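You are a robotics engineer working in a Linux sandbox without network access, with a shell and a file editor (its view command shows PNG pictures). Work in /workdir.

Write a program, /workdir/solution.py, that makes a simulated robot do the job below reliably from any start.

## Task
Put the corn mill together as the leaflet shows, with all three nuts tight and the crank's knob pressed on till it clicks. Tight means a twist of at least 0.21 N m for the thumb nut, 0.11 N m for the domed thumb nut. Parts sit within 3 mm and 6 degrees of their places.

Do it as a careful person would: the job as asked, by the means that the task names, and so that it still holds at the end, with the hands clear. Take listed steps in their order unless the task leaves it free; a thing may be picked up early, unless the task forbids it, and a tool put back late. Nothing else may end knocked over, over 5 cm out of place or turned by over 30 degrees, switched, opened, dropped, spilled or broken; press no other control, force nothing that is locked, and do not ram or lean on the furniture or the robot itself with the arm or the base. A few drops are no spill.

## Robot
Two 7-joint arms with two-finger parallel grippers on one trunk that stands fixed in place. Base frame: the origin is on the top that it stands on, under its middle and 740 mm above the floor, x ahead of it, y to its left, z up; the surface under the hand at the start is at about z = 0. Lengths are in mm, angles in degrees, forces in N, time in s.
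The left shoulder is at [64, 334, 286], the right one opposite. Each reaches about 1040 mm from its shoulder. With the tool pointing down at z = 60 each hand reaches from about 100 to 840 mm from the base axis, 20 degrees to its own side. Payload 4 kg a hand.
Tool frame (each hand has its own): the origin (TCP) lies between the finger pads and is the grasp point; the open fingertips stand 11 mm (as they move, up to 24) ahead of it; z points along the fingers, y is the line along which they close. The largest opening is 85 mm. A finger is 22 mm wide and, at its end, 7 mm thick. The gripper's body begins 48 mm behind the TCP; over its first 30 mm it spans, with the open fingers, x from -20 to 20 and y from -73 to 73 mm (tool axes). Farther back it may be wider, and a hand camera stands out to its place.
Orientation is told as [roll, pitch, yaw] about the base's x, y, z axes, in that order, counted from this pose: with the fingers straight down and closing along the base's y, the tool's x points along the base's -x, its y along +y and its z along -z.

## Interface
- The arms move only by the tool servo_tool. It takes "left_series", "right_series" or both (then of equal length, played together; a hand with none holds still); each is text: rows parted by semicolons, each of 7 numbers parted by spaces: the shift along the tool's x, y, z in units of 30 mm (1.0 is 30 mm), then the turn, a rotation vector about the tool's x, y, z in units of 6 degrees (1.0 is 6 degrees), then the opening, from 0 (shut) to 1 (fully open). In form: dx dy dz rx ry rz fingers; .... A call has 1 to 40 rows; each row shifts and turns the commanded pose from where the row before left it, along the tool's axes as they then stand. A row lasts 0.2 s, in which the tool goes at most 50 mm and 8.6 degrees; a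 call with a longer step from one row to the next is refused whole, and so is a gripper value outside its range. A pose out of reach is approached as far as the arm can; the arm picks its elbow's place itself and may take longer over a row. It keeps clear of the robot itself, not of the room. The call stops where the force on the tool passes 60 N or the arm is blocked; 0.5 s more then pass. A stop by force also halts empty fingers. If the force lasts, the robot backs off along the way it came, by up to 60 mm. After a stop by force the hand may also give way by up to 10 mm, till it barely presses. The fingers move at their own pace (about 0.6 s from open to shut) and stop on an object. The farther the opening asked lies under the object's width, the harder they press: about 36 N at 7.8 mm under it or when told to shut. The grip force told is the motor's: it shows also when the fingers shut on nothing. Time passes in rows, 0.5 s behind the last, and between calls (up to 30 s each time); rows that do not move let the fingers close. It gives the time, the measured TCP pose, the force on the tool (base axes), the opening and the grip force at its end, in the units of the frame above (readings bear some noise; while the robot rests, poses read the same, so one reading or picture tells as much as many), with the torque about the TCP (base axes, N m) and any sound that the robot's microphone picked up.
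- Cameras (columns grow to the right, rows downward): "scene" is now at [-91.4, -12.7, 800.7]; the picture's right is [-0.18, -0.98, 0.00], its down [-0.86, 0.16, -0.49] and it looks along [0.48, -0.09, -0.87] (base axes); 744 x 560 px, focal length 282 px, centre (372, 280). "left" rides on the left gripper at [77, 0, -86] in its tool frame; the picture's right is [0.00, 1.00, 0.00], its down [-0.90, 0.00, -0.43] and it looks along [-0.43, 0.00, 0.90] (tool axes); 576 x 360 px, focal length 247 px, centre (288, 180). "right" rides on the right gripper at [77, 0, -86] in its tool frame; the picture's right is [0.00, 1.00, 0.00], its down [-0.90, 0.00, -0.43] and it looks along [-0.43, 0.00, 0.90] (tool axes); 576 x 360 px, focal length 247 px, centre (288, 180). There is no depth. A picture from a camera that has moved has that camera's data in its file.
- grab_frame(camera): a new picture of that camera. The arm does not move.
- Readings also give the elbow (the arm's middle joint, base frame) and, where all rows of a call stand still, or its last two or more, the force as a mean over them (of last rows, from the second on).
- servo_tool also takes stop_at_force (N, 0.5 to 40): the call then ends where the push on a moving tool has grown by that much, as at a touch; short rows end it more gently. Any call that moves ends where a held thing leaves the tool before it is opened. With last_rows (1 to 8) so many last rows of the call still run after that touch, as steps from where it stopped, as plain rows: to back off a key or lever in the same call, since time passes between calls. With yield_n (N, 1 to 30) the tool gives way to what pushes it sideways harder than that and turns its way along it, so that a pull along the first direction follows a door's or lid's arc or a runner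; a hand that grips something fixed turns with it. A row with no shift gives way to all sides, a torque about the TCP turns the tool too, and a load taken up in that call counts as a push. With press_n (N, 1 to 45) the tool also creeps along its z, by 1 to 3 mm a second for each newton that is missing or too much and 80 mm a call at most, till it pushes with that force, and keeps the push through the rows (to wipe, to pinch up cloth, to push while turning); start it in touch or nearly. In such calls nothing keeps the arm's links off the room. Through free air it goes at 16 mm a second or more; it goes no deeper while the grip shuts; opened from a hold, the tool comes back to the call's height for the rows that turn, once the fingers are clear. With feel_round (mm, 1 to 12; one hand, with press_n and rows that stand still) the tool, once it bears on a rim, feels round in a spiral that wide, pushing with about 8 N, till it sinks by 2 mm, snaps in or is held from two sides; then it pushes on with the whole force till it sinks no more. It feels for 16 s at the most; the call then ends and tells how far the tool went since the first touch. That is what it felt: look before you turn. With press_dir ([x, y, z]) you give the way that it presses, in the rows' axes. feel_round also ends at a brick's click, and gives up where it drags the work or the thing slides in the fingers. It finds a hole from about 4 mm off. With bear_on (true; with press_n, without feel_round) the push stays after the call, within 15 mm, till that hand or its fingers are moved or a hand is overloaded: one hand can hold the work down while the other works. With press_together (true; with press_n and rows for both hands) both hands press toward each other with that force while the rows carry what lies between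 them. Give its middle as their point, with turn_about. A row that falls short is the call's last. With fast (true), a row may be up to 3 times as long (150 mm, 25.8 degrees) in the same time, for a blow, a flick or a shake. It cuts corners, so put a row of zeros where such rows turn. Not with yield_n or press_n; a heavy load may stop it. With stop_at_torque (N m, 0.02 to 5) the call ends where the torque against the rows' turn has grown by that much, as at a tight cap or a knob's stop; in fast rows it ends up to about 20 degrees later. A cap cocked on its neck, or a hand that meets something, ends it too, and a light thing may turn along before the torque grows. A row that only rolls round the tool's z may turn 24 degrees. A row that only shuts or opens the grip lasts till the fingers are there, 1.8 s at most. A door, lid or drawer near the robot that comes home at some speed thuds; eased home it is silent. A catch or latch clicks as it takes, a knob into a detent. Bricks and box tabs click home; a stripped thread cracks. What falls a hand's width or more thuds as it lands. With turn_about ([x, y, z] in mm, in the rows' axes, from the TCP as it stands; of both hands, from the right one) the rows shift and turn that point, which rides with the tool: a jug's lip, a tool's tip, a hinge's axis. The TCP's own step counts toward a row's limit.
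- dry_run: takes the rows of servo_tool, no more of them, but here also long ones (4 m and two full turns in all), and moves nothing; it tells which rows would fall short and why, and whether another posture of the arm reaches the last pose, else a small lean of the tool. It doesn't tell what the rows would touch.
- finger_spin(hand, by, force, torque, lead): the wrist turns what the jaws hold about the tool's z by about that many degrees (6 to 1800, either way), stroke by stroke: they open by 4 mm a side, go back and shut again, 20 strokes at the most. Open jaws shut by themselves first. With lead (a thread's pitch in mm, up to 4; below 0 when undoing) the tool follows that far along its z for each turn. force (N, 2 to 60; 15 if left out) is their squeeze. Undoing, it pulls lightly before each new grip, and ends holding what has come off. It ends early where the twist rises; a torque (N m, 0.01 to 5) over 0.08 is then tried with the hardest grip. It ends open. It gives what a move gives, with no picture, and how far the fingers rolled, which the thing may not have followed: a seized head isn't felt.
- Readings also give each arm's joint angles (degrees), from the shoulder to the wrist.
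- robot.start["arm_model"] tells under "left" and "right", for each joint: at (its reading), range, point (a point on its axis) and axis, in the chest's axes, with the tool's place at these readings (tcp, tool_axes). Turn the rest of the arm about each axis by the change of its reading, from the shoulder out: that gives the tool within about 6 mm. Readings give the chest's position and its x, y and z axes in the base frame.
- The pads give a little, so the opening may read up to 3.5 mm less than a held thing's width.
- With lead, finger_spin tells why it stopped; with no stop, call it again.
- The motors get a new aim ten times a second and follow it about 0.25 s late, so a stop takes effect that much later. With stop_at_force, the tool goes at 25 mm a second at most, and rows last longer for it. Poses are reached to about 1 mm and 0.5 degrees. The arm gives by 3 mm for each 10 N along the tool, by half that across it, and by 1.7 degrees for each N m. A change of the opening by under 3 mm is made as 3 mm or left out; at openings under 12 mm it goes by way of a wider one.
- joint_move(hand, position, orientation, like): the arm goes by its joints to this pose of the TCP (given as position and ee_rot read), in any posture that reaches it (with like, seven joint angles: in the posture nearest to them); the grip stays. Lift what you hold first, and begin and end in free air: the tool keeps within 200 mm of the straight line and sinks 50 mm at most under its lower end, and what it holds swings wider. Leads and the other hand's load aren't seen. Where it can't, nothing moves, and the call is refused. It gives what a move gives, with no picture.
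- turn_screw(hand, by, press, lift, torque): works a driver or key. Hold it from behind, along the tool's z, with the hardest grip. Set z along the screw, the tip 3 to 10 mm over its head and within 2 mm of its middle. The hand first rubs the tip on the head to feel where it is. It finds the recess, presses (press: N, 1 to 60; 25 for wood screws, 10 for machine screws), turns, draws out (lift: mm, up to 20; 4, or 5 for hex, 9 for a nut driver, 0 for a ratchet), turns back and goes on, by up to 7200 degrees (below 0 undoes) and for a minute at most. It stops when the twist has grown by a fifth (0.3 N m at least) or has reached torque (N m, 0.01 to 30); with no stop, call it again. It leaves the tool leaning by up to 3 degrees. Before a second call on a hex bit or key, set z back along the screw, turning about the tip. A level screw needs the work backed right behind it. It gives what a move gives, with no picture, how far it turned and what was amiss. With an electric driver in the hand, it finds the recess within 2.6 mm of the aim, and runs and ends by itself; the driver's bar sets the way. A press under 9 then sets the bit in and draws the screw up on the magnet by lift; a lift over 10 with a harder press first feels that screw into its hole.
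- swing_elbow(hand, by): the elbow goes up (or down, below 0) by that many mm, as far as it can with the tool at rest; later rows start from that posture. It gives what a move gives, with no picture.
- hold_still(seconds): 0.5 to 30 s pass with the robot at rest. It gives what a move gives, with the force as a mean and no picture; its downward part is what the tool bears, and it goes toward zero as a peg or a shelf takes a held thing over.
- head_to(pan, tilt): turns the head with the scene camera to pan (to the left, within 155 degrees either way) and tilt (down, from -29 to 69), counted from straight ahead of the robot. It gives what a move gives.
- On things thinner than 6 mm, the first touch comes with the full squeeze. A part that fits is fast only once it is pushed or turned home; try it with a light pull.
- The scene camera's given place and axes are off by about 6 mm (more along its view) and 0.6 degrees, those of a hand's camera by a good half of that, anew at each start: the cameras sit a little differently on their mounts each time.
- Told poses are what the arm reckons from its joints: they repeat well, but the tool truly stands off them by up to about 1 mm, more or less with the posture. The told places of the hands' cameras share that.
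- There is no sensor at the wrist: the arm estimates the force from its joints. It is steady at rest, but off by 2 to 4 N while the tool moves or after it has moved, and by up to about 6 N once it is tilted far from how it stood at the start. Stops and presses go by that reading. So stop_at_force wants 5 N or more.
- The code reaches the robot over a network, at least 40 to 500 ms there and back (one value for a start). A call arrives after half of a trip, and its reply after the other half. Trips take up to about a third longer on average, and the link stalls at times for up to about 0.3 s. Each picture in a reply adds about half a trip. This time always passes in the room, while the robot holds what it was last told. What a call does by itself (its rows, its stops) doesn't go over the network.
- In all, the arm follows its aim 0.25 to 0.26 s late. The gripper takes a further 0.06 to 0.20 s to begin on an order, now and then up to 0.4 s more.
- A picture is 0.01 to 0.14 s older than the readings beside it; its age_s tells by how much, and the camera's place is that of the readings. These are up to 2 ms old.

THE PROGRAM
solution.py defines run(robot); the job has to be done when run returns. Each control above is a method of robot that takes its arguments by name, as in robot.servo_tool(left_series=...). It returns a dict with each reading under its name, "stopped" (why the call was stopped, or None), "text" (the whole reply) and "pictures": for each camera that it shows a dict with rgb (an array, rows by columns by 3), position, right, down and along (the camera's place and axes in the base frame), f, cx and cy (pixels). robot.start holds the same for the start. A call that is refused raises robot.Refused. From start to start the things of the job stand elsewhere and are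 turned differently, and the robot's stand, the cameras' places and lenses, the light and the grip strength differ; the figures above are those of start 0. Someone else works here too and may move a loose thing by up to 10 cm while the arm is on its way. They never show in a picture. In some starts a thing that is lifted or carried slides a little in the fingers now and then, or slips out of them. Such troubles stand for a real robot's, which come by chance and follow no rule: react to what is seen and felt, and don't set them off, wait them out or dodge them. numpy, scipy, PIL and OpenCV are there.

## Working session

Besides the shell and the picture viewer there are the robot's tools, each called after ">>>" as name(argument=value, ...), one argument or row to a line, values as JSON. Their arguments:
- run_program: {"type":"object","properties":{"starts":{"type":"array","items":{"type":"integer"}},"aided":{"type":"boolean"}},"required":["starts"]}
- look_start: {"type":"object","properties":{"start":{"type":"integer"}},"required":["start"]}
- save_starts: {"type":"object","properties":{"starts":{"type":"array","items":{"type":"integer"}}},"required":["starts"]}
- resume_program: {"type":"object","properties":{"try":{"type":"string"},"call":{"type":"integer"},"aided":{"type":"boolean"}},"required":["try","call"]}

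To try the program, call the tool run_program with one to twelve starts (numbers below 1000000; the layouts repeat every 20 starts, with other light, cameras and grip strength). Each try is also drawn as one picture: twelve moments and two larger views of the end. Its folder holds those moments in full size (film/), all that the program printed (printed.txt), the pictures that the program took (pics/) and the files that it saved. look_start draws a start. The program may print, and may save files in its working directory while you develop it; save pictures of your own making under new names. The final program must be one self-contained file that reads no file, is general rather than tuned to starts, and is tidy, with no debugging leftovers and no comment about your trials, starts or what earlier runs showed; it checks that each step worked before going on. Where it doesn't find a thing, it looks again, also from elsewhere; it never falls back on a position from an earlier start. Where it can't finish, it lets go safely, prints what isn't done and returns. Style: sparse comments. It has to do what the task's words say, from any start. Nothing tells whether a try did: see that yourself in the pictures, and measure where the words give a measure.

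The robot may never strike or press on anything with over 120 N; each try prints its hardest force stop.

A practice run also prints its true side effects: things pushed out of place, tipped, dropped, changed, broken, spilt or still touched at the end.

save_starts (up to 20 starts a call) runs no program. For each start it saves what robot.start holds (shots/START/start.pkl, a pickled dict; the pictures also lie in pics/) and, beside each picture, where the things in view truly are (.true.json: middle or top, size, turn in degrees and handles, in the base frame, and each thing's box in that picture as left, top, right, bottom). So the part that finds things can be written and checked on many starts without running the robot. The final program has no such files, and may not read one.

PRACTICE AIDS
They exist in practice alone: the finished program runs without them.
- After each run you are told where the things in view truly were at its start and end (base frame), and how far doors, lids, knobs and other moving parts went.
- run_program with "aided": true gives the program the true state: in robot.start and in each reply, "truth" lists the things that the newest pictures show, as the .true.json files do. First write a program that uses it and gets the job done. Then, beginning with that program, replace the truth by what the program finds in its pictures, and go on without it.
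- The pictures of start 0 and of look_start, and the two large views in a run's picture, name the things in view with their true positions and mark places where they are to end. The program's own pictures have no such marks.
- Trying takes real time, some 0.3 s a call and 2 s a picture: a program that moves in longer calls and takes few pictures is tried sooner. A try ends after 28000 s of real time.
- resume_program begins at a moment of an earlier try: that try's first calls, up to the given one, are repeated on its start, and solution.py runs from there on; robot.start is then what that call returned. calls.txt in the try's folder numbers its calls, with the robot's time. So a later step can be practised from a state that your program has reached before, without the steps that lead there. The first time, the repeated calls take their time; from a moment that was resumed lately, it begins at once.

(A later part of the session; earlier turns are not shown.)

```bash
                arm.press(8, [arm.aim] * 5, feel_round=5)
            note('feel', arm.T[:3, 3] - tool[:3, 3], arm.force)
            tool = shift(*(arm.T - tool)[:2, 3]) @ tool
            if not 2 < short() < stuck - 1.5:
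                break
        arm.press(8, [arm.aim] * 6)
        note('press', arm.T[:3, 3] - tool[:3, 3], arm.force)
        return short()

    def feel_for_square(self, arm):
        """Turns the crank to and fro on the spindle, so that it drops onto the square."""
        hub, start = arm.load.T[:3, 3], arm.T[2, 3]
        for side in 1, -1:
            angles = side * np.r_[np.arange(3, 50, 3), np.arange(48, -1, -4)]
            arm.press(5, [shift(*hub) @ turn(Z, angle) @ shift(*-hub) @ arm.aim for angle in angles])
            if arm.T[2, 3] < start - 1.5:
                break

    def insert(self, arm, base, seat, entry, within=3.0):
        """Lowers the load onto its seat, and keeps hold of it."""
        short = self.sink(arm, self.line_up(arm, base, seat, entry))
        if short > 2:
            fit_in_hand(arm.load, self.room.look(arm))
            short = (arm.load.T - base.T @ seat)[2, 3]
        if short > within:
            raise Trouble(f'the {arm.load.name} stays {short:.0f} mm above its seat')

    def put_back(self, arm):
        if arm.load.model is SPINDLE and abs(arm.grip.tilt) < 40 and not self.room.the(HOLDER).lost:
            self.insert(arm, self.room.the(HOLDER), shift(z=8), 21)
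            self.let_go(arm, self.room.the(HOLDER), shift(z=8), HOVER)
        else:
            self.set_down(arm, self.free_places(arm.load, RESTS.get(arm.load.model, (0,))[:2]))

    def withdraw(self):
        """Takes both hands straight up and away from what they were at."""
        for arm in sorted(self.arms, key=lambda arm: arm.busy):
            arm.aim = arm.T
            if arm.load is None and arm.squeeze > 5:
                arm.fingers(arm.gap + 14)
            if arm.busy:
                arm.twin.park(arm.q)
            hand, near = arm.spheres(), self.room.things
            points = apply(arm.T, hand[:, :3])
            tops = [thing.hull[:, 2].max() for thing in near if thing is not arm.load
                    and np.linalg.norm((thing.centre - arm.T[:3, 3])[:2]) < thing.model.radius + 100 and thing.model is not LEAFLET]
            rise = max(tops + [80]) + 25 - (points[:, 2] - hand[:, 3]).min()
            while rise > 0 and arm.chain.posture(raised(arm.T, rise)) is None:
                rise -= 15
            if rise > 0:
                arm.line(raised(arm.T, rise), step=5, stop_at_force=20)
            arm.busy = False
E
cat > src/l_steps.py <<'E'


# ---------------------------------------------------------------- the job

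class Step:
    """A part, its seat on the case, and how far above the seat its way in begins. Nuts have a thread and a torque."""

    def __init__(self, model, x, y, z, entry, pitch=None, torque=None):
        self.model, self.seat, self.entry, self.pitch, self.torque = model, shift(x, y, z), entry, pitch, torque


STEPS = (Step(DRAWER, 0, -21.3, 12, 20), Step(RING_BURR, 0, 0, 74, 8), Step(SPINDLE, 0, 0, 61, 21),
         Step(CONE_BURR, 0, 0, 84, 130), Step(HOPPER, 0, 0, 93, 120),
         Step(SLEEVE, POST_X, 0, 74, 103), Step(SLEEVE, -POST_X, 0, 74, 103),
         Step(BRIDGE, 0, 0, 150, 63), Step(BUSH, 0, 0, 150, 63),
         Step(THUMB_NUT, POST_X, 0, 162, 15, 1.25, 0.32), Step(THUMB_NUT, -POST_X, 0, 162, 15, 1.25, 0.32),
         Step(SETTING_RING, 0, 0, 174, 39), Step(CRANK, 0, 0, 190, 23),
         Step(DOMED_NUT, 0, 0, 201, 12, 1.0, 0.18), Step(KNOB, PIN_X, 0, 201, 21))
THREAD = 8.0  # a nut takes hold this far above its seat


class Job(Hands):
    def part_for(self, step):
        """The part that is on its seat already, else the one in a hand, else a loose one."""
        parts = [thing for thing in self.room.things if thing.model is step.model]
        seated = [thing for thing in parts if thing.root is self.case]
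        here = [thing for thing in seated if step.model is DRAWER
                or np.linalg.norm((thing.T - self.case.T @ step.seat)[:2, 3]) < 30]
        free = sorted((thing for thing in parts if thing not in seated), key=lambda thing: thing.base not in self.arms)
        if self.case.lost or not here + free:
            raise Trouble(f'the {(CASE if self.case.lost else step.model).name} is not to be found')
        return (here + free)[0]

    def fetch(self, thing, seat, entry, arms=None, choice=None):
        """Gives the arm that then holds the thing."""
        arms, choice = arms or self.arms, choice or GRIPS[thing.model]
        if thing.base in self.arms and (thing.base not in arms or thing.base.grip not in choice):
            self.put_back(thing.base)
        if thing.base not in self.arms:
            goal = self.case.T @ seat
            self.take(thing, self.prepare(thing, goal, self.head_room(goal, entry), arms, choice))
        return thing.base

    def height_of(self, thing, seat, view, top):
        """How far above its seat the picture has a part of the mill, and how well it fits there."""
        self.scout.confirm(self.case, view)
        kept = thing.own
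        found = fit_along(thing, view, self.room.things, lambda z: raised(seat, z), np.arange(-1.0, top))
        thing.own = kept
        note('height', thing.name, *found)
        return found

    def put_on(self, step, thing):
        arm = self.fetch(thing, step.seat, step.entry)
        self.insert(arm, self.case, step.seat, step.entry)
        self.let_go(arm, self.case, step.seat, max(step.entry + 30, 80))
        self.height_of(thing, step.seat, self.room.look(arm), 12)

    def slide_in(self, step, drawer):
        if drawer.base is not self.case:
            if drawer.base is None:
                self.clear_lane(drawer)
            self.feed(drawer, step)
        self.push_home(drawer, step.seat)

    def clear_lane(self, drawer):
        for _ in range(6):
            others = [thing for thing in self.room.loose if thing is not drawer
                      and LANE.distance(apply(inverse(self.case.T), thing.hull)).min() < 3]
            if not others:
                return
            if not any(self.set_aside(thing) for thing in others):
                break
        raise NoWay('the way of the drawer cannot be cleared')

    def feed(self, drawer, step):
        """Slides the drawer in as far as the fingers allow."""
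        out = shift(0, -114, 2.5) @ step.seat
        arm = self.fetch(drawer, out, step.entry)
        arm.go(self.line_up(arm, self.case, out, step.entry), step=4, stop_at_force=10)
        tool = self.aim(arm, self.case, out)
        across, inward = self.case.T[:3, 0], self.case.T[:3, 1]
        for side, up in (0, 0), (0, 1.5), (0, -2), (1.5, 0), (-1.5, 0):
            mouth = shift(*side * across + up * Z) @ tool
            arm.go(mouth)
            if not arm.line(shift(*inward * 22) @ mouth, step=2.5, stop_at_force=6):
                break
        else:
            arm.line(tool)
            raise Trouble('the drawer does not enter')
        arm.line(shift(*inward * 84) @ raised(tool, -1), step=4, stop_at_force=8)
        left = (inverse(self.case.T @ step.seat) @ drawer.T)[1, 3]
        if left < -45:
            arm.line(tool, step=10)
            raise Trouble('the drawer jams')
        self.let_go(arm, self.case, shift(y=left) @ step.seat, 80)

    def drawer_gap(self, drawer, seat, view):
        """How far the drawer stands out."""
        self.scout.confirm(self.case, view)
        gap, score = fit_along(drawer, view, self.room.things, lambda y: shift(y=-y) @ seat, np.arange(-1, 60, 1.5))
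        note('drawer', gap, score)
        return gap

    def push_home(self, drawer, seat):
        """Pushes the drawer by its knob, with the fingers shut."""
        pushes = [Grip((0, -76 - 8, 23), 0, bite(8, tilt), yaw, tilt).T for yaw in (90, -90) for tilt in (0, 15, -15)]
        cost, arm, push = min(((sum(strain(arm, self.case.T @ T @ push, 90, hand_spheres(0), [drawer]) for T in (drawer.own, seat))
                                + 10 * abs(push[1, 2]), arm, push) for arm in self.arms for push in pushes), key=first)
        if cost == np.inf:
            raise NoWay('the drawer is out of reach')
        arm.travel(raised(drawer.T @ push, 90), [drawer.T @ push])
        arm.fingers(60)
        gap = self.drawer_gap(drawer, seat, self.room.look(arm))
        start, inward = drawer.T @ push, self.case.T[:3, 1]
        arm.fingers(0)
        arm.go(raised(start, 90), raised(start, 30), step=20)
        arm.go(start, step=4, stop_at_force=10)
        arm.line(shift(*inward * max(gap - 2, 0)) @ start, step=4, stop_at_force=12)
        arm.line(shift(*inward * (gap + 13)) @ start, step=1.5, stop_at_force=5)
        note('pushed', arm.reply['stopped'], (arm.T - start)[:3, 3] @ inward - gap, arm.force)
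        arm.go(shift(*inward * -10) @ arm.aim, step=5)
        arm.go(raised(arm.aim, 90), step=25)
        arm.fingers(60)
        if self.drawer_gap(drawer, seat, self.room.look(arm)) > 2:
            raise Trouble('the drawer is not home')
        drawer.own = seat

    def screw_on(self, step, nut):
        arms, upright, stop = self.arms, [grip for grip in GRIPS[nut.model] if grip.tilt == 0], None
        if nut.model is DOMED_NUT:
            stops = plan_crank_stop(self.arms, self.room.the(CRANK), self.case.T @ step.seat @ upright[0].T)
            if not stops:
                raise NoWay('no hand can hold the crank')
            _, holder, stop = stops[0]
            arms, stop = [holder.twin], inverse(self.room.the(CRANK).T) @ stop
            note('stop', holder.name, stops[0][0], stop[:3, 2], stop[:3, 0])
        start = raised(step.seat, THREAD)
        if nut.base is self.case:
            plan = min(ways_to_take(nut, arms, upright), key=lambda plan: plan.cost, default=None)
            if plan is None:
                raise NoWay(f'the {nut.name} is out of reach')
            arm, arm.grip = plan.arm, plan.grip
        else:
            arm, plan = self.fetch(nut, start, step.entry - THREAD, arms, upright), None
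        if stop is not None:
            self.hold_crank(arm.twin, stop)
        if plan:
            self.reach_for(nut, plan)
        else:
            self.insert(arm, self.case, start, step.entry - THREAD)
            arm.load, nut.base, nut.own = None, self.case, start
        self.tighten(arm, nut, step)
        arm.fingers(arm.grip.wide)
        arm.go(raised(arm.aim, 80), step=15)
        self.height_of(nut, step.seat, self.room.look(arm), 12)
        if stop is not None:
            arm.twin.fingers(38)
            self.withdraw()

    def hold_crank(self, arm, stop):
        """Forks the crank's end, or the spindle would turn along with the nut."""
        crank = self.room.the(CRANK)
        arm.travel(raised(crank.T @ stop, 60), [crank.T @ stop])
        arm.fingers(40)
        view, level = self.room.look(arm), crank.own
        self.scout.confirm(self.case, view)
        crank.own = level @ turn(Y, 7)  # till the nut is tight, it hangs
        self.find_crank(view)
        crank.own = crank.own @ turn(Y, -7)
        arm.go(raised(crank.T @ stop, 60))
        arm.go(crank.T @ stop, step=4, stop_at_force=10)
        arm.fingers(25)
        arm.busy = True

    def tighten(self, arm, nut, step):
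        for _ in range(6):
            reply = arm.call('finger_spin', hand=arm.name, by=1800, lead=step.pitch, torque=step.torque)
            arm.aim, arm.opening = arm.T, arm.gap / FULL_GAP
            note('spin', (inverse(self.case.T @ step.seat @ arm.grip.T) @ arm.T)[:3, 3], arm.force, arm.torque)
            height, score = self.height_of(nut, step.seat, self.room.look(arm), 12)
            if 'torque asked for' in (reply['stopped'] or ''):
                nut.own = step.seat
                return
        raise Trouble(f'the {nut.name} does not get tight')

    def press_on(self, step, knob):
        crank = self.room.the(CRANK)
        seat = shift(PIN_X, 0, 11)
        arm = self.fetch(knob, crank.own @ seat, step.entry)
        tool = self.line_up(arm, crank, seat, step.entry)
        arm.line(tool, step=2, stop_at_force=6)
        note('knob on', arm.T[:3, 3] - tool[:3, 3], arm.force)
        for push in 10, 18, 26, 34:
            text = arm.press(push, [arm.aim] * 8)
            note('press knob', push, arm.T[:3, 3] - tool[:3, 3], arm.force)
            if 'click' in text:
                break
        self.let_go(arm, crank, seat, 80)
        self.room.look(arm)

    def do(self, step):
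        """Does one step, with a few more tries if it goes wrong."""
        action = {DRAWER: self.slide_in, KNOB: self.press_on}.get(step.model, self.screw_on if step.pitch else self.put_on)
        for attempt in range(6):
            try:
                if attempt:
                    self.withdraw()
                if any(thing.lost for thing in self.room.inventory if thing.model is not LEAFLET):
                    self.scout.search()
                for arm in self.arms:
                    if arm.load and (arm.load.model is not step.model or attempt % 2 == 0):
                        self.put_back(arm)
                return action(step, self.part_for(step))
            except Trouble as trouble:
                print(f'{step.model.name}: {trouble}')
                note('TROUBLE', str(trouble))
        raise Trouble(f'the {step.model.name} could not be fitted')

    def leave(self):
        """Puts down what is held and draws the arms in."""
        self.withdraw()
        for arm in self.arms:
            if arm.load:
                self.put_back(arm)
        for arm in self.arms:
            arm.park()
E
cat > dev/harness.py <<'E'

import pickle, base64, traceback, time, io
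np.set_printoptions(precision=2, suppress=True, linewidth=170)
LOG, JOB = [], []
NOTES = open('notes.txt', 'w') if __name__ != '__main__' else None
def note(*a):
    print('[%d %.0fs]' % (len(LOG) + BASE, next((e['reply']['time'] for e in LOG[::-1] if 'time' in e['reply']), 0)), *[round(float(x), 2) if isinstance(x, (float, np.floating)) else x[:70] if isinstance(x, str) and x.startswith('stopped') else x for x in a], file=NOTES, flush=True)
def pack(r):
    return dict(r, pictures={k: dict(p, rgb=cv2.imencode('.png', p['rgb'])[1]) for k, p in (r.get('pictures') or {}).items()})
class Tap:
    def __init__(self, robot, start):
        self._r, self.start, self.Refused = robot, start, robot.Refused
    def __getattr__(self, name):
        def f(**k):
            t0, st = time.time(), JOB and state_of(JOB[0], -1)
            try: r = getattr(self._r, name)(**k)
            except self.Refused as e:
                note('REFUSED', name, str(e)[:300]); REFUSED.append(len(LOG)); raise
            LOG.append(dict(tool=name, args=k, reply=pack(r), state=st, wall=(t0, time.time())))
            if SINK: pickle.dump(LOG[-1], SINK); SINK.flush(); LOG[-1] = dict(reply={k: r[k] for k in ('time', 'truth') if k in r})
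            extra = [l for l in r.get('text', '').split('\n') if not l.startswith(('time', 'left_', 'right_', 'chest', 'head', 'left j', 'right j')) and 'by as much as was asked' not in l]
            if extra and name != 'grab_frame': note('   >>', name, ' | '.join(extra)[:500])
            return r
        return f
REFUSED, SINK = [], open('calls.pkl', 'wb') if __name__ != '__main__' else None
def state_of(job, step):
    th = job.room.inventory
    def base(t): return None if t.base is None else th.index(t.base) if t.base in th else t.base.name
    def grip(a): return next(((m.name, G.index(a.grip)) for m, G in GRIPS.items() if a.grip in G), None)
    return dict(step=step, call=len(LOG) + BASE, table=job.room.table, floor=job.room.floor, things=[(t.name, t.own, base(t), t.lost) for t in th],
                arms=[(a.camera, a.aim, a.opening, grip(a), a.busy) for a in job.arms])
def restore(job, st, now):
    room = job.room
    models = {m.name: m for m in globals().values() if isinstance(m, Model)}
    room.table, room.floor = st['table'], st.get('floor', 100.)
    if room.table is not None:
        cells = apply(room.table, list(itertools.product(range(-385, 386, 22), range(-583, 584, 22), [10])))
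        job.scout.cells = cells[room.fixed_distance(cells) > 10]
    room.inventory = [Thing(models[n], T, None, bool(lost and lost[0])) for n, T, b, *lost in st['things']]
    for t, (n, T, b, *_) in zip(room.inventory, st['things']):
        if b is not None: t.base = room.inventory[b] if isinstance(b, int) else job.arms[b == 'right']
        if t.model is CASE: job.case = t
    for a, (c, aim, o, *more) in zip(job.arms, st['arms']):
        if 'left_position' in now: a.read(now)
        a.camera, a.aim, a.opening = c, aim, o
        a.load = next((t for t in room.inventory if t.base is a), None)
        if more: a.grip, a.busy = more[0] and GRIPS[models[more[0][0]]][more[0][1]], more[1]
E
cat > dev/run_dev.py <<'E'

def run(robot):
    first_ = STATE['start'] if STATE else robot.start
    tap, states = Tap(robot, first_), []
    def save(): pickle.dump(dict(start=first_, now=robot.start, states=states, state=STATE), open('log.pkl', 'wb'))
    try:
        job = Job(tap); JOB.append(job)
        if STATE: restore(job, STATE, robot.start)
        else: job.scout.survey()
        for i, step in enumerate(STEPS):
            if (STATE['step'] if STATE else 0) <= i and i in LAST:
                job.arms[0].rest()
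                states.append(state_of(job, i)); note('=== step', i); save()
                job.do(step)
        job.arms[0].rest()
        states.append(state_of(job, max(LAST) + 1)); note('=== end')
        job.leave(); job.room.look()
    except Exception:
        note(traceback.format_exc()[-1500:]); print(traceback.format_exc()[-150:])
    finally:
        save()
E
cat > dev/logs.py <<'E'
exec(open('/workdir/dev/data.py').read())
exec(open('/workdir/dev/harness.py').read()); BASE=0
import os
def load_calls(dir,d):
    if 'log' in d: return d['log']
    log=[]
    with open(dir+'/calls.pkl','rb') as f:
        while True:
            try: log.append(pickle.load(f))
            except (EOFError,pickle.UnpicklingError): return log
class Run:
    def __init__(self,name):
        self.dir=sorted(glob.glob(f'/workdir/runs/{name}*'))[0]
        self.d=pickle.load(open(self.dir+'/log.pkl','rb')); self.log=load_calls(self.dir,self.d)
        self.base=self.d['state']['call'] if self.d.get('state') else 0
        r=Fake(); r.start=self.d['start']; self.job=Job(r); self.room=self.job.room
    def looks(self): return [i+1+self.base for i,e in enumerate(self.log) if e['tool']=='grab_frame']
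    def state(self,call,after=False):
        i=call-1-self.base; e=self.log[i]
        now=next((x['reply'] for x in self.log[i::-1] if 'left_position' in x['reply']),self.d['now'])
        st=(self.log[min(i+1,len(self.log)-1)] if after else e).get('state') or [s for s in self.d['states'] if s['call']<=call or s is self.d['states'][0]][-1]
        restore(self.job,st,now); self.truth=e['reply'].get('truth') or []
        return e
    def at(self,call,after=False):
        """restores the state before the given grab_frame call (or after its fits); gives its view"""
        e=self.state(call,after)
        name=e['args']['camera']; arm={a.name:a for a in self.job.arms}.get(name)
        p=e['reply']['pictures'][name]
        if p['rgb'].ndim<3: p=dict(p,rgb=cv2.imdecode(p['rgb'],1))
        return self.room.view(p,arm)
    def thing(self,name,k=0): return [t for t in self.room.inventory if t.name==name][k]
E
cat > dev/tl.py <<'E'
exec(open('/workdir/dev/logs.py').read())
R=Run(sys.argv[1]); a,b=int(sys.argv[2]),int(sys.argv[3]); names=sys.argv[4:]; last=None
for i,e in enumerate(R.log):
    if a<=i+1+R.base<=b:
        s=' '.join('%s%s y%d t%d %s'%(t['name'][:9],[int(x) for x in t['centre']],t['yaw'],t['tilt'],[int(x) for x in t['foot_top_z']]) for t in e['reply'].get('truth') or [] if any(t['name']==n.replace('_',' ') for n in names))
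        if s!=last and s: print(i+1+R.base,e['tool'][:6],s)
        last=s or last
E
python dev/build.py dev "range(15)"; python -m pyflakes solution.py 2>&1 | head
```

```text
python3.13: No module named pyflakes
```

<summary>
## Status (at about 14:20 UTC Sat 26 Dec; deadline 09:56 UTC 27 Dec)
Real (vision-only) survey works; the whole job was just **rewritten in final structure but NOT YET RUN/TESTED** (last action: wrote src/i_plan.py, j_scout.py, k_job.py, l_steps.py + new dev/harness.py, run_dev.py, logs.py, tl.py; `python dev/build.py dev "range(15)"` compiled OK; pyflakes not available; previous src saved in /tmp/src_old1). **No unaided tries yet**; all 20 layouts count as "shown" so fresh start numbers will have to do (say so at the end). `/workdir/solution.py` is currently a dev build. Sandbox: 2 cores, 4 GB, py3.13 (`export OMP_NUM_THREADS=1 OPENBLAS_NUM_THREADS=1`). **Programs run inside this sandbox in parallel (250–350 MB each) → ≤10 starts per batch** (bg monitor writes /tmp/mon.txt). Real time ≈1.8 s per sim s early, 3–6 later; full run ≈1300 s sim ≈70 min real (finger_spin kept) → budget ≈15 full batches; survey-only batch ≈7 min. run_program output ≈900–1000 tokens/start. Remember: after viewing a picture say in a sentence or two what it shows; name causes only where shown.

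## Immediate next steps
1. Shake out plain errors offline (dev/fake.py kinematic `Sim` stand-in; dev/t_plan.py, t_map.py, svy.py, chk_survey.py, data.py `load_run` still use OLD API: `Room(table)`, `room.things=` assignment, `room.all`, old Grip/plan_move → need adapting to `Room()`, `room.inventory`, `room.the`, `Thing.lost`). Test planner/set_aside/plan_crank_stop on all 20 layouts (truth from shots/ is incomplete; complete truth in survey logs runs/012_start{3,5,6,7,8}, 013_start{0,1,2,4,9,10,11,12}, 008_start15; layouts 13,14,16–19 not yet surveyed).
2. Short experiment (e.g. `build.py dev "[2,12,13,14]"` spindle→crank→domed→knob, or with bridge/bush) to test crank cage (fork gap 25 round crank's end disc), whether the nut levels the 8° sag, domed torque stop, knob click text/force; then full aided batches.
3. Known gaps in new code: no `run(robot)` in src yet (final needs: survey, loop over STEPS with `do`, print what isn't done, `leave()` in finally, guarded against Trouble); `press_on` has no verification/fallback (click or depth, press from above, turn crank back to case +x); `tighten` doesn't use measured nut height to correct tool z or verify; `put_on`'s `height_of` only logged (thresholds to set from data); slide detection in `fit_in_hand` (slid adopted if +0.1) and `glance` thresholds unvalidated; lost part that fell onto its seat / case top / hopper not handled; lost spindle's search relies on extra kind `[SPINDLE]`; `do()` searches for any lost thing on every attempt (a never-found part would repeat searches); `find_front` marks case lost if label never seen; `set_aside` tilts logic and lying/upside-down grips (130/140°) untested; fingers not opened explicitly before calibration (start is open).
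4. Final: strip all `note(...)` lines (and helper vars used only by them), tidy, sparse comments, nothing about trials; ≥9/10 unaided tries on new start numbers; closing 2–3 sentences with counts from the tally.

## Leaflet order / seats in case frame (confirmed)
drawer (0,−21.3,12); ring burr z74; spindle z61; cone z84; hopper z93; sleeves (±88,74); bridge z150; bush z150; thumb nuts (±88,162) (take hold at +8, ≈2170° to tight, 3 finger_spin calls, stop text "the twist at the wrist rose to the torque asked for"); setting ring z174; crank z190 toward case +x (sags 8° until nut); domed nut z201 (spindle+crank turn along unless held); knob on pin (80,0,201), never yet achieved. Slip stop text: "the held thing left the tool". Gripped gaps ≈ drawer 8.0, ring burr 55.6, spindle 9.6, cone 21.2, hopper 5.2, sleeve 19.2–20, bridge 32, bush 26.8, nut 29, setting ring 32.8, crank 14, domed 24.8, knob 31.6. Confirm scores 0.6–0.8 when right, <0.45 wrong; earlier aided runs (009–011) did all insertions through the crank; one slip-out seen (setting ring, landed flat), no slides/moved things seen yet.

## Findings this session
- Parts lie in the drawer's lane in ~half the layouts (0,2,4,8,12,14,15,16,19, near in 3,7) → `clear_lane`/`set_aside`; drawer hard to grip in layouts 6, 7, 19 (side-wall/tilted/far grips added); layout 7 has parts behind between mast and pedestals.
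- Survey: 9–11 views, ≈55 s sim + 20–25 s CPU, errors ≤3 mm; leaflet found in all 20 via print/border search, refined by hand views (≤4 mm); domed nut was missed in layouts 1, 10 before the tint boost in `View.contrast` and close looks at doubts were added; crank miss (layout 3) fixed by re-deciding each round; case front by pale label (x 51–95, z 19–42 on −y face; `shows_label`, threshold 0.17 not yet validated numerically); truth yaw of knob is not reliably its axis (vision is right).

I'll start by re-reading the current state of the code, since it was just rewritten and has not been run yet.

```bash
cd /workdir && ls -la . src dev && wc -l src/*.py dev/*.py && cat src/a_geom.py src/b_solid.py src/c_models.py
```

```text
.:
total 8244
drwxr-xr-x  8 agent agent    4096 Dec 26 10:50 .
drwxr-xr-x 22 root  root     4096 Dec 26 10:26 ..
drwxr-xr-x  2 agent agent    4096 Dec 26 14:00 dev
-rw-r--r--  1 agent agent 1351328 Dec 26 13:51 m.png
-rw-r--r--  1 agent agent 3264330 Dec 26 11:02 m0.png
-rw-r--r--  1 agent agent 3677947 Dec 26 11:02 m1.png
drwxr-xr-x  2 agent agent    4096 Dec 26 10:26 pics
drwxr-xr-x 45 agent agent    4096 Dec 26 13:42 runs
drwxr-xr-x 22 agent agent    4096 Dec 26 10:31 shots
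-rw-r--r--  1 agent agent     764 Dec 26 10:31 show2.py
-rw-r--r--  1 agent agent     451 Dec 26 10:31 show_truth.py
-rw-r--r--  1 agent agent  102404 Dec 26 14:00 solution.py
drwxr-xr-x  2 agent agent    4096 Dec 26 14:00 src
drwxr-xr-x  3 agent agent    4096 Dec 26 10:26 start0

dev:
total 41352
drwxr-xr-x 2 agent agent     4096 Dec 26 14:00 .
drwxr-xr-x 8 agent agent     4096 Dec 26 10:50 ..
-rw-r--r-- 1 agent agent     1893 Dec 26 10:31 base.py
-rw-r--r-- 1 agent agent      983 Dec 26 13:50 build.py
-rw-r--r-- 1 agent agent     3464 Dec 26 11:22 bundle.pkl
-rw-r--r-- 1 agent agent     4228 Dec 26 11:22 bundle.py
-rw-r--r-- 1 agent agent      742 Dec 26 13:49 chk_survey.py
-rw-r--r-- 1 agent agent      993 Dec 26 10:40 crops.py
-rw-r--r-- 1 agent agent     3085 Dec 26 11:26 data.py
-rw-r--r-- 1 agent agent     1553 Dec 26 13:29 fake.py
-rw-r--r-- 1 agent agent     1492 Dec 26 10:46 grid.py
-rw-r--r-- 1 agent agent     3190 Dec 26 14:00 harness.py
-rw-r--r-- 1 agent agent 42166477 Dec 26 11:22 ims.pkl
-rw-r--r-- 1 agent agent     2228 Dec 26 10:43 kin.py
-rw-r--r-- 1 agent agent      629 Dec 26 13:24 lib.py
-rw-r--r-- 1 agent agent     1725 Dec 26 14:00 logs.py
-rw-r--r-- 1 agent agent      207 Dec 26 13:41 mon.sh
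-rw-r--r-- 1 agent agent      983 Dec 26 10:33 mont.py
-rw-r--r-- 1 agent agent     3075 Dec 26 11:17 params.py
-rw-r--r-- 1 agent agent     2979 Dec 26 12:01 run_aided.py
-rw-r--r-- 1 agent agent      876 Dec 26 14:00 run_dev.py
-rw-r--r-- 1 agent agent      805 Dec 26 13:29 run_scout.py
-rw-r--r-- 1 agent agent     4748 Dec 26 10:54 run_side.py
-rw-r--r-- 1 agent agent     2190 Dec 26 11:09 run_survey.py
-rw-r--r-- 1 agent agent      291 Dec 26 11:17 show_ims.py
-rw-r--r-- 1 agent agent      935 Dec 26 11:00 side.py
-rw-r--r-- 1 agent agent     1250 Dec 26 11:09 survey_core.py
-rw-r--r-- 1 agent agent      823 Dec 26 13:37 svy.py
-rw-r--r-- 1 agent agent     1890 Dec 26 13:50 t_boost.py
-rw-r--r-- 1 agent agent     1757 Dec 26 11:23 t_col.py
-rw-r--r-- 1 agent agent      882 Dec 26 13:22 t_dr.py
-rw-r--r-- 1 agent agent     2104 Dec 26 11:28 t_find.py
-rw-r--r-- 1 agent agent      703 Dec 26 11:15 t_fit.py
-rw-r--r-- 1 agent agent     1139 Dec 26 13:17 t_ident.py
-rw-r--r-- 1 agent agent      350 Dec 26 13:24 t_leaf.py
-rw-r--r-- 1 agent agent      737 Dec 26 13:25 t_leaf2.py
-rw-r--r-- 1 agent agent     1174 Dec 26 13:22 t_map.py
-rw-r--r-- 1 agent agent     2684 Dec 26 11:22 t_pads.py
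-rw-r--r-- 1 agent agent      647 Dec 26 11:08 t_park.py
-rw-r--r-- 1 agent agent     1789 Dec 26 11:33 t_plan.py
-rw-r--r-- 1 agent agent     1186 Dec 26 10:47 t_table.py
-rw-r--r-- 1 agent agent      497 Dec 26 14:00 tl.py

src:
total 124
drwxr-xr-x 2 agent agent  4096 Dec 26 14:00 .
drwxr-xr-x 8 agent agent  4096 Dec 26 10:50 ..
-rw-r--r-- 1 agent agent  2027 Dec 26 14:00 a_geom.py
-rw-r--r-- 1 agent agent  7952 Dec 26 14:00 b_solid.py
-rw-r--r-- 1 agent agent  3595 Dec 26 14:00 c_models.py
-rw-r--r-- 1 agent agent  5109 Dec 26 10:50 d_kin.py
-rw-r--r-- 1 agent agent 13285 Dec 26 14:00 e_motion.py
-rw-r--r-- 1 agent agent  5454 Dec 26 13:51 f_view.py
-rw-r--r-- 1 agent agent  5430 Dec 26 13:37 g_fit.py
-rw-r--r-- 1 agent agent 14643 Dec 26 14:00 h_find.py
-rw-r--r-- 1 agent agent  6656 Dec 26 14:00 i_plan.py
-rw-r--r-- 1 agent agent 11384 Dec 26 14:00 j_scout.py
-rw-r--r-- 1 agent agent 11707 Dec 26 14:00 k_job.py
-rw-r--r-- 1 agent agent 11057 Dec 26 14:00 l_steps.py
    88 src/a_geom.py
   181 src/b_solid.py
    48 src/c_models.py
    99 src/d_kin.py
   283 src/e_motion.py
   102 src/f_view.py
   103 src/g_fit.py
   276 src/h_find.py
   125 src/i_plan.py
   204 src/j_scout.py
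   236 src/k_job.py
   227 src/l_steps.py
    53 dev/base.py
    13 dev/build.py
    68 dev/bundle.py
    11 dev/chk_survey.py
    21 dev/crops.py
    52 dev/data.py
    22 dev/fake.py
    25 dev/grid.py
    47 dev/harness.py
    50 dev/kin.py
    13 dev/lib.py
    31 dev/logs.py
    17 dev/mont.py
    27 dev/params.py
    50 dev/run_aided.py
    21 dev/run_dev.py
    19 dev/run_scout.py
    87 dev/run_side.py
    41 dev/run_survey.py
     5 dev/show_ims.py
    20 dev/side.py
    32 dev/survey_core.py
    14 dev/svy.py
    32 dev/t_boost.py
    26 dev/t_col.py
    13 dev/t_dr.py
    28 dev/t_find.py
    13 dev/t_fit.py
    14 dev/t_ident.py
     5 dev/t_leaf.py
    12 dev/t_leaf2.py
    17 dev/t_map.py
    48 dev/t_pads.py
    16 dev/t_park.py
    25 dev/t_plan.py
    22 dev/t_table.py
     7 dev/tl.py
  2989 total
"""Puts the corn mill together, step by step as its leaflet shows."""
import functools
import itertools
import math

import cv2
import numpy as np
from scipy.spatial.transform import Rotation

X, Y, Z = np.eye(3)
FINGERS_DOWN = np.diag([-1.0, 1.0, -1.0])
FULL_GAP = 85.3


class Trouble(Exception):
    """A step did not work out."""


class NoWay(Trouble):
    """An arm cannot get somewhere; nothing has been touched."""


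# ---------------------------------------------------------------- geometry

def first(pair):
    return pair[0]


def unit(v):
    return v / np.maximum(np.linalg.norm(v, axis=-1, keepdims=True), 1e-9)


def wrap(angle, period=360.0):
    return (angle + period / 2) % period - period / 2


def shift(x=0.0, y=0.0, z=0.0):
    T = np.eye(4)
    T[:3, 3] = x, y, z
    return T


def turn(axis, degrees):
    T = np.eye(4)
    T[:3, :3] = Rotation.from_rotvec(np.asarray(axis) * degrees, degrees=True).as_matrix()
    return T


def pose(R, p):
    T = np.eye(4)
    T[:3, :3], T[:3, 3] = R, p
    return T


def inverse(T):
    return pose(T[:3, :3].T, -T[:3, :3].T @ T[:3, 3])


def apply(T, points):
    return np.asarray(points) @ T[:3, :3].T + T[:3, 3]


def raised(T, by):
    return shift(z=by) @ T


def heading(v):
    return math.degrees(math.atan2(v[1], v[0]))


def angle_between(a, b):
    return math.degrees(math.acos(np.clip(unit(a) @ unit(b), -1, 1)))


def rotvec(T):
    return Rotation.from_matrix(T[:3, :3]).as_rotvec(degrees=True)


def tool_pose(p, yaw, tilt=0.0):
    """Fingers down at p; yaw 0 has the camera on the -x side, and a positive tilt lowers the camera."""
    return shift(*p) @ turn(Z, yaw) @ turn(Y, -tilt) @ pose(FINGERS_DOWN, np.zeros(3))


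def between(A, B, step, degrees):
    """Poses on the straight way from A to B, without A."""
    d, r = B[:3, 3] - A[:3, 3], rotvec(inverse(A) @ B)
    n = max(1, math.ceil(np.linalg.norm(d) / step), math.ceil(np.linalg.norm(r) / degrees))
    return [shift(*(d * k / n)) @ A @ turn(r, k / n) for k in range(1, n + 1)]


# ---------------------------------------------------------------- solids
# An edge is a set of rows (point, tangent).

def segment(a, b, step):
    n = max(1, round(np.linalg.norm(b - a) / step))
    return np.hstack([a + np.outer((np.arange(n) + 0.5) / n, b - a), np.tile(unit(b - a), (n, 1))])


def circle(radius, z, step):
    a = np.linspace(0, 2 * np.pi, max(6, round(2 * np.pi * radius / step)), endpoint=False)
    return np.stack([radius * np.cos(a), radius * np.sin(a), z + 0 * a, -np.sin(a), np.cos(a), 0 * a], 1)


def moved(T, edges):
    return np.hstack([apply(T, edges[:, :3]), edges[:, 3:] @ T[:3, :3].T])


class Box:
    def __init__(self, xs, ys, zs, look=None, T=np.eye(4)):
        spans = np.array([xs, ys, zs], float)
        self.T, self.half = T @ shift(*spans.mean(1)), np.abs(spans[:, 1] - spans[:, 0]) / 2
        self.back, self.look = inverse(self.T), look

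    def distance(self, points):
        d = np.abs(apply(self.back, points)) - self.half
        return np.linalg.norm(np.maximum(d, 0), axis=-1) + np.minimum(d.max(-1), 0)

    def edges(self, eye, step):
        corners = np.array(list(itertools.product((-1, 1), repeat=3)))
        return moved(self.T, np.vstack([segment(a * self.half, b * self.half, step)
                                        for a, b in itertools.combinations(corners, 2) if np.sum(a != b) == 1]))

    def skin(self, step):
        ticks = [np.linspace(-h, h, max(3, math.ceil(2 * h / step) + 1)) for h in self.half]
        points = np.stack(np.meshgrid(*ticks), -1).reshape(-1, 3)
        return apply(self.T, points[np.any(np.abs(points) == self.half, 1)])


class Lathe:
    """A body of revolution about z; its section is given counterclockwise as (radius, height)."""
    STEP, PAD = 0.25, 12.0

    def __init__(self, section, look=None, T=np.eye(4)):
        self.section, self.look, self.T, self.back = np.array(section, float), look, T, inverse(T)
        self.sides = list(zip(self.section, np.roll(self.section, -1, 0)))
        self.low = np.array([0.0, self.section[:, 1].min() - self.PAD])
        self.high = self.section.max(0) + self.PAD

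    def field(self):
        ticks = [np.arange(a, b + self.STEP, self.STEP) for a, b in zip(self.low, self.high)]
        grid = np.stack(np.meshgrid(*ticks, indexing='ij'), -1)
        nearest, inside = np.full(grid.shape[:2], np.inf), np.zeros(grid.shape[:2], bool)
        for a, b in self.sides:
            if a[0] == b[0] == 0:
                continue
            t = np.clip((grid - a) @ (b - a) / ((b - a) @ (b - a)), 0, 1)
            nearest = np.minimum(nearest, np.linalg.norm(grid - a - t[..., None] * (b - a), axis=-1))
            if a[1] != b[1]:
                crossing = a[0] + (grid[..., 1] - a[1]) * (b[0] - a[0]) / (b[1] - a[1])
                inside ^= ((a[1] > grid[..., 1]) != (b[1] > grid[..., 1])) & (grid[..., 0] < crossing)
        return np.where(inside, -nearest, nearest)

    def distance(self, points):
        p = apply(self.back, points)
        rz = np.stack([np.hypot(p[..., 0], p[..., 1]), p[..., 2]], -1)
        near = np.clip(rz, self.low, self.high)
        i = np.rint((near - self.low) / self.STEP).astype(int)
        return self.field[i[..., 0], i[..., 1]] + np.linalg.norm(rz - near, axis=-1) * 0.9

    def edges(self, eye, step):
        """Sharp rims, and the outline as seen from the eye."""
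        eye = apply(self.back, eye)
        off, azimuth = math.hypot(*eye[:2]), math.atan2(eye[1], eye[0])
        normals = [unit(np.array([b[1] - a[1], a[0] - b[0]])) for a, b in self.sides]
        found = []
        for (a, b), n, before in zip(self.sides, normals, np.roll(normals, 1, 0)):
            if a[0] > 0:
                rim = circle(a[0], a[1], step)
                to_eye = np.stack([rim[:, :2] @ eye[:2] / a[0] - a[0], eye[2] - rim[:, 2]], 1)
                found.append(rim[(n @ before < 0.65) | ((to_eye @ n > 0) != (to_eye @ before > 0))])
            level = n[0] * a[0] - n[1] * (eye[2] - a[1])
            if n[0] > 0 and abs(level) < n[0] * off:
                for angle in azimuth + np.array([-1, 1]) * math.acos(level / (n[0] * off)):
                    ends = [np.array([r * math.cos(angle), r * math.sin(angle), z]) for r, z in (a, b)]
                    found.append(segment(*ends, step))
        return moved(self.T, np.vstack(found))

    def skin(self, step):
        rings = [circle(r, z, step)[:, :3] for a, b in self.sides if a[0] + b[0] > 0
                 for r, z in np.linspace(a, b, math.ceil(np.linalg.norm(b - a) / step), endpoint=False) if r > 0]
        return apply(self.T, np.vstack(rings))


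def tube(outer, inner, low, high, look=None, T=np.eye(4)):
    return Lathe([(inner, low), (outer, low), (outer, high), (inner, high)], look, T)


class Model:
    """A thing's shape. Holes are (x, y, z, radius) of rims on its top; period is its symmetry about z, 0 if round."""

    def __init__(self, name, *solids, holes=(), period=0):
        self.name, self.solids, self.holes, self.period = name, solids, holes, period
        self.look = solids[0].look

    def hull(self):
        points = np.vstack([solid.skin(7.0) for solid in self.solids])
        points = points[self.distance(points) > -0.3]
        return points[np.unique(np.rint(points / 5), axis=0, return_index=True)[1]]

    def middle(self):
        return (self.hull.min(0) + self.hull.max(0)) / 2 * ([1, 1, 1] if self.period else Z)

    def radius(self):
        return np.linalg.norm(self.hull - self.middle, axis=1).max()

    def distance(self, points):
        return functools.reduce(np.minimum, [solid.distance(points) for solid in self.solids])

    def edges(self, eye, step):
        edges = np.vstack([solid.edges(eye, step) for solid in self.solids if solid.look]
                          + [moved(shift(x, y), circle(r, z, step)) for x, y, z, r in self.holes])
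        return edges[self.distance(edges[:, :3]) > -0.3]

    def hides(self, points, eye, slack=0.3):
        """Which of the points it hides from the eye."""
        rays, length = unit(eye - points), np.linalg.norm(eye - points, axis=1)
        along = np.sum((self.middle - points) * rays, 1)
        room = self.radius ** 2 - np.sum((self.middle - points) ** 2, 1) + along ** 2
        half = np.sqrt(np.maximum(room, 0))
        t, end = np.maximum(along - half, 0.6), np.minimum(along + half, length)
        hidden, open_ = np.zeros(len(points), bool), np.flatnonzero(t < end)
        while len(open_):
            d = self.distance(points[open_] + rays[open_] * t[open_, None])
            hidden[open_] = d < -slack
            t[open_] += np.maximum(d + slack, 0.8 + 0.015 * t[open_])
            open_ = open_[~hidden[open_] & (t[open_] < end[open_])]
        return hidden


class Thing:
    """A thing in the room. It may ride on a base: another thing, or the arm that holds it."""

    def __init__(self, model, T, base=None, lost=False):
        self.model, self.name, self.own, self.base, self.lost = model, model.name, T, base, lost

    @property
    def root(self):
        return self.base.root if isinstance(self.base, Thing) else self

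    @property
    def T(self):
        return self.base.T @ self.own if self.base else self.own

    @T.setter
    def T(self, T):
        self.own = inverse(self.base.T) @ T if self.base else T

    @property
    def centre(self):
        return apply(self.T, self.model.middle)

    @property
    def hull(self):
        return apply(self.T, self.model.hull)

    def ride_on(self, base):
        T, self.base = self.T, base
        self.T = T

    def distance(self, points):
        return self.model.distance(apply(inverse(self.T), points))

    def hides(self, points, eye, slack=0.3):
        back = inverse(self.T)
        return self.model.hides(apply(back, points), apply(back, eye), slack)


# ---------------------------------------------------------------- the parts, each upright on z = 0
# Rims are drawn at the middle of their bevels.

POST_X, PIN_X = 88.0, 80.0
CASE = Model(
    'case',
    Box((-101.8, 101.8), (-59.8, 59.8), (51.8, 73.6), 'brown'), Box((-107.6, 107.6), (-67.6, 67.6), (0.5, 6.5), 'grey'),
    Box((-101.8, -41), (-59.8, 59.8), (6.5, 51.8), 'brown'), Box((41, 101.8), (-59.8, 59.8), (6.5, 51.8), 'brown'),
    Box((-41, 41), (-59.8, 59.8), (6.5, 11.8), 'brown'), Box((-41, 41), (50, 59.8), (11.8, 51.8), 'brown'),
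    tube(34, 28.5, 73.6, 80.7, 'grey'), tube(10, 5.1, 73.6, 79.8, 'brass'),
    *[tube(3.9, 0, 73.6, 176, 'grey', shift(x)) for x in (-POST_X, POST_X)], period=360)
DRAWER = Model(
    'drawer',
    Box((-45.6, 45.6), (-46.3, -38.7), (0.5, 43.4), 'wood'), Box((-35.2, 35.2), (-38.7, 60.6), (0.2, 4.6), 'wood'),
    Box((-40, -35.2), (-38.7, 64), (0.2, 36.2), 'wood'), Box((35.2, 40), (-38.7, 64), (0.2, 36.2), 'wood'),
    Box((-35.2, 35.2), (60.6, 65.4), (0.2, 34.3), 'wood'),
    tube(8.7, 0, 53, 64.7, 'brass', shift(z=23.5) @ turn(X, 90)), period=360)
RING_BURR = Model('ring burr', Lathe([(23.3, 0.5), (27.7, 0.5), (27.7, 24.8), (26.8, 25.7), (23.3, 25.7)], 'grey'))
HOLDER = Model('spindle holder', Box((-26.9, 26.9), (-26.9, 26.9), (0.3, 27.6), 'wood'), period=90)
SPINDLE = Model(
    'spindle', Lathe([(0, 0.3), (4.9, 0.3), (4.9, 20), (8.9, 20), (8.9, 22.7), (4.9, 22.7), (4.9, 129.8), (3.3, 129.8),
                      (3.3, 141), (2.7, 141), (2.7, 151.5), (0, 151.5)], 'grey'), period=90)
CONE_BURR = Model('cone burr', Lathe([(5.6, 0.5), (18.7, 0.5), (18.7, 3.3), (10.4, 20), (10.4, 31.8), (5.6, 31.8)], 'grey'))
HOPPER = Model('hopper', Lathe([(28.5, 0.5), (33, 0.5), (33, 10.8), (52.8, 39.6), (52.8, 55.8), (49.8, 55.8), (49.8, 42),
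                                (24.4, 10.4), (24.4, 7), (28.5, 7)], 'red'))
SLEEVE = Model('sleeve', tube(9.9, 4.8, 0.5, 76, 'grey'))
BRIDGE = Model('bridge', Box((-104.7, 104.7), (-15.8, 15.8), (0.5, 11.6), 'grey'),
               holes=[(-POST_X, 0, 11.6, 5.2), (0, 0, 11.6, 10.1), (POST_X, 0, 11.6, 5.2)], period=180)
BUSH = Model('bush', Lathe([(5.4, 0.5), (8.9, 0.5), (8.9, 12.4), (13.4, 12.4), (13.4, 23.2), (5.4, 23.2)], 'brass'))
THUMB_NUT = Model('thumb nut', Lathe([(4.5, 0.5), (9.3, 0.5), (9.3, 3.5), (14.6, 3.5), (14.6, 14.3), (4.5, 14.3)], 'brass'))
SETTING_RING = Model('setting ring', tube(16.8, 5, 0.5, 15.2, 'cream'))
CRANK = Model('crank', tube(11.9, 0, 0.5, 11.3, 'grey'), tube(10.9, 0, 0.5, 11.3, 'grey', shift(PIN_X)),
              Box((9.5, PIN_X - 8.3), (-6.7, 6.7), (0.5, 11), 'grey'), tube(3.9, 0, 11.3, 31.5, 'grey', shift(PIN_X)),
              Box((-3.5, 3.5), (-3.5, 3.5), (11.2, 11.3), 'grey'), period=360)
DOMED_NUT = Model('domed nut', Lathe([(0, 0.5), (12.4, 0.5), (12.4, 9.8), (11, 13.5), (8.2, 16.7), (4, 18.6), (0, 19)],
                                     'grey'))
KNOB = Model('knob', Lathe([(4.5, 0), (12.3, 0), (12.8, 21.6), (16.1, 28.2), (16.1, 37.4), (13.4, 41.1), (5.4, 44.8),
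                            (0, 44.8), (0, 21), (4.5, 21)], 'wood'))
LEANING = shift(y=-96) @ turn(X, -27)
LEAFLET = Model('leaflet', Box((-210, 210), (0, 3), (0, 297), 'grey', LEANING),
                Box((-207, 207), (3, 140), (3, 294), None, LEANING), period=360)

MAST = Model('mast', tube(50, 0, 0, 90), Box((-115, 68), (-28, 28), (85, 110)),
             tube(24, 0, 0, 690, T=shift(z=100) @ turn(Y, -14.2)), Box((-200, -112), (-65, 65), (745, 880)))
PEDESTAL = tube(50, 0, 0, 290)
COARSE_HAND = np.array([[0, 0, -10, 60], [0, 0, -70, 80], [20, 0, -140, 80]], float)
```

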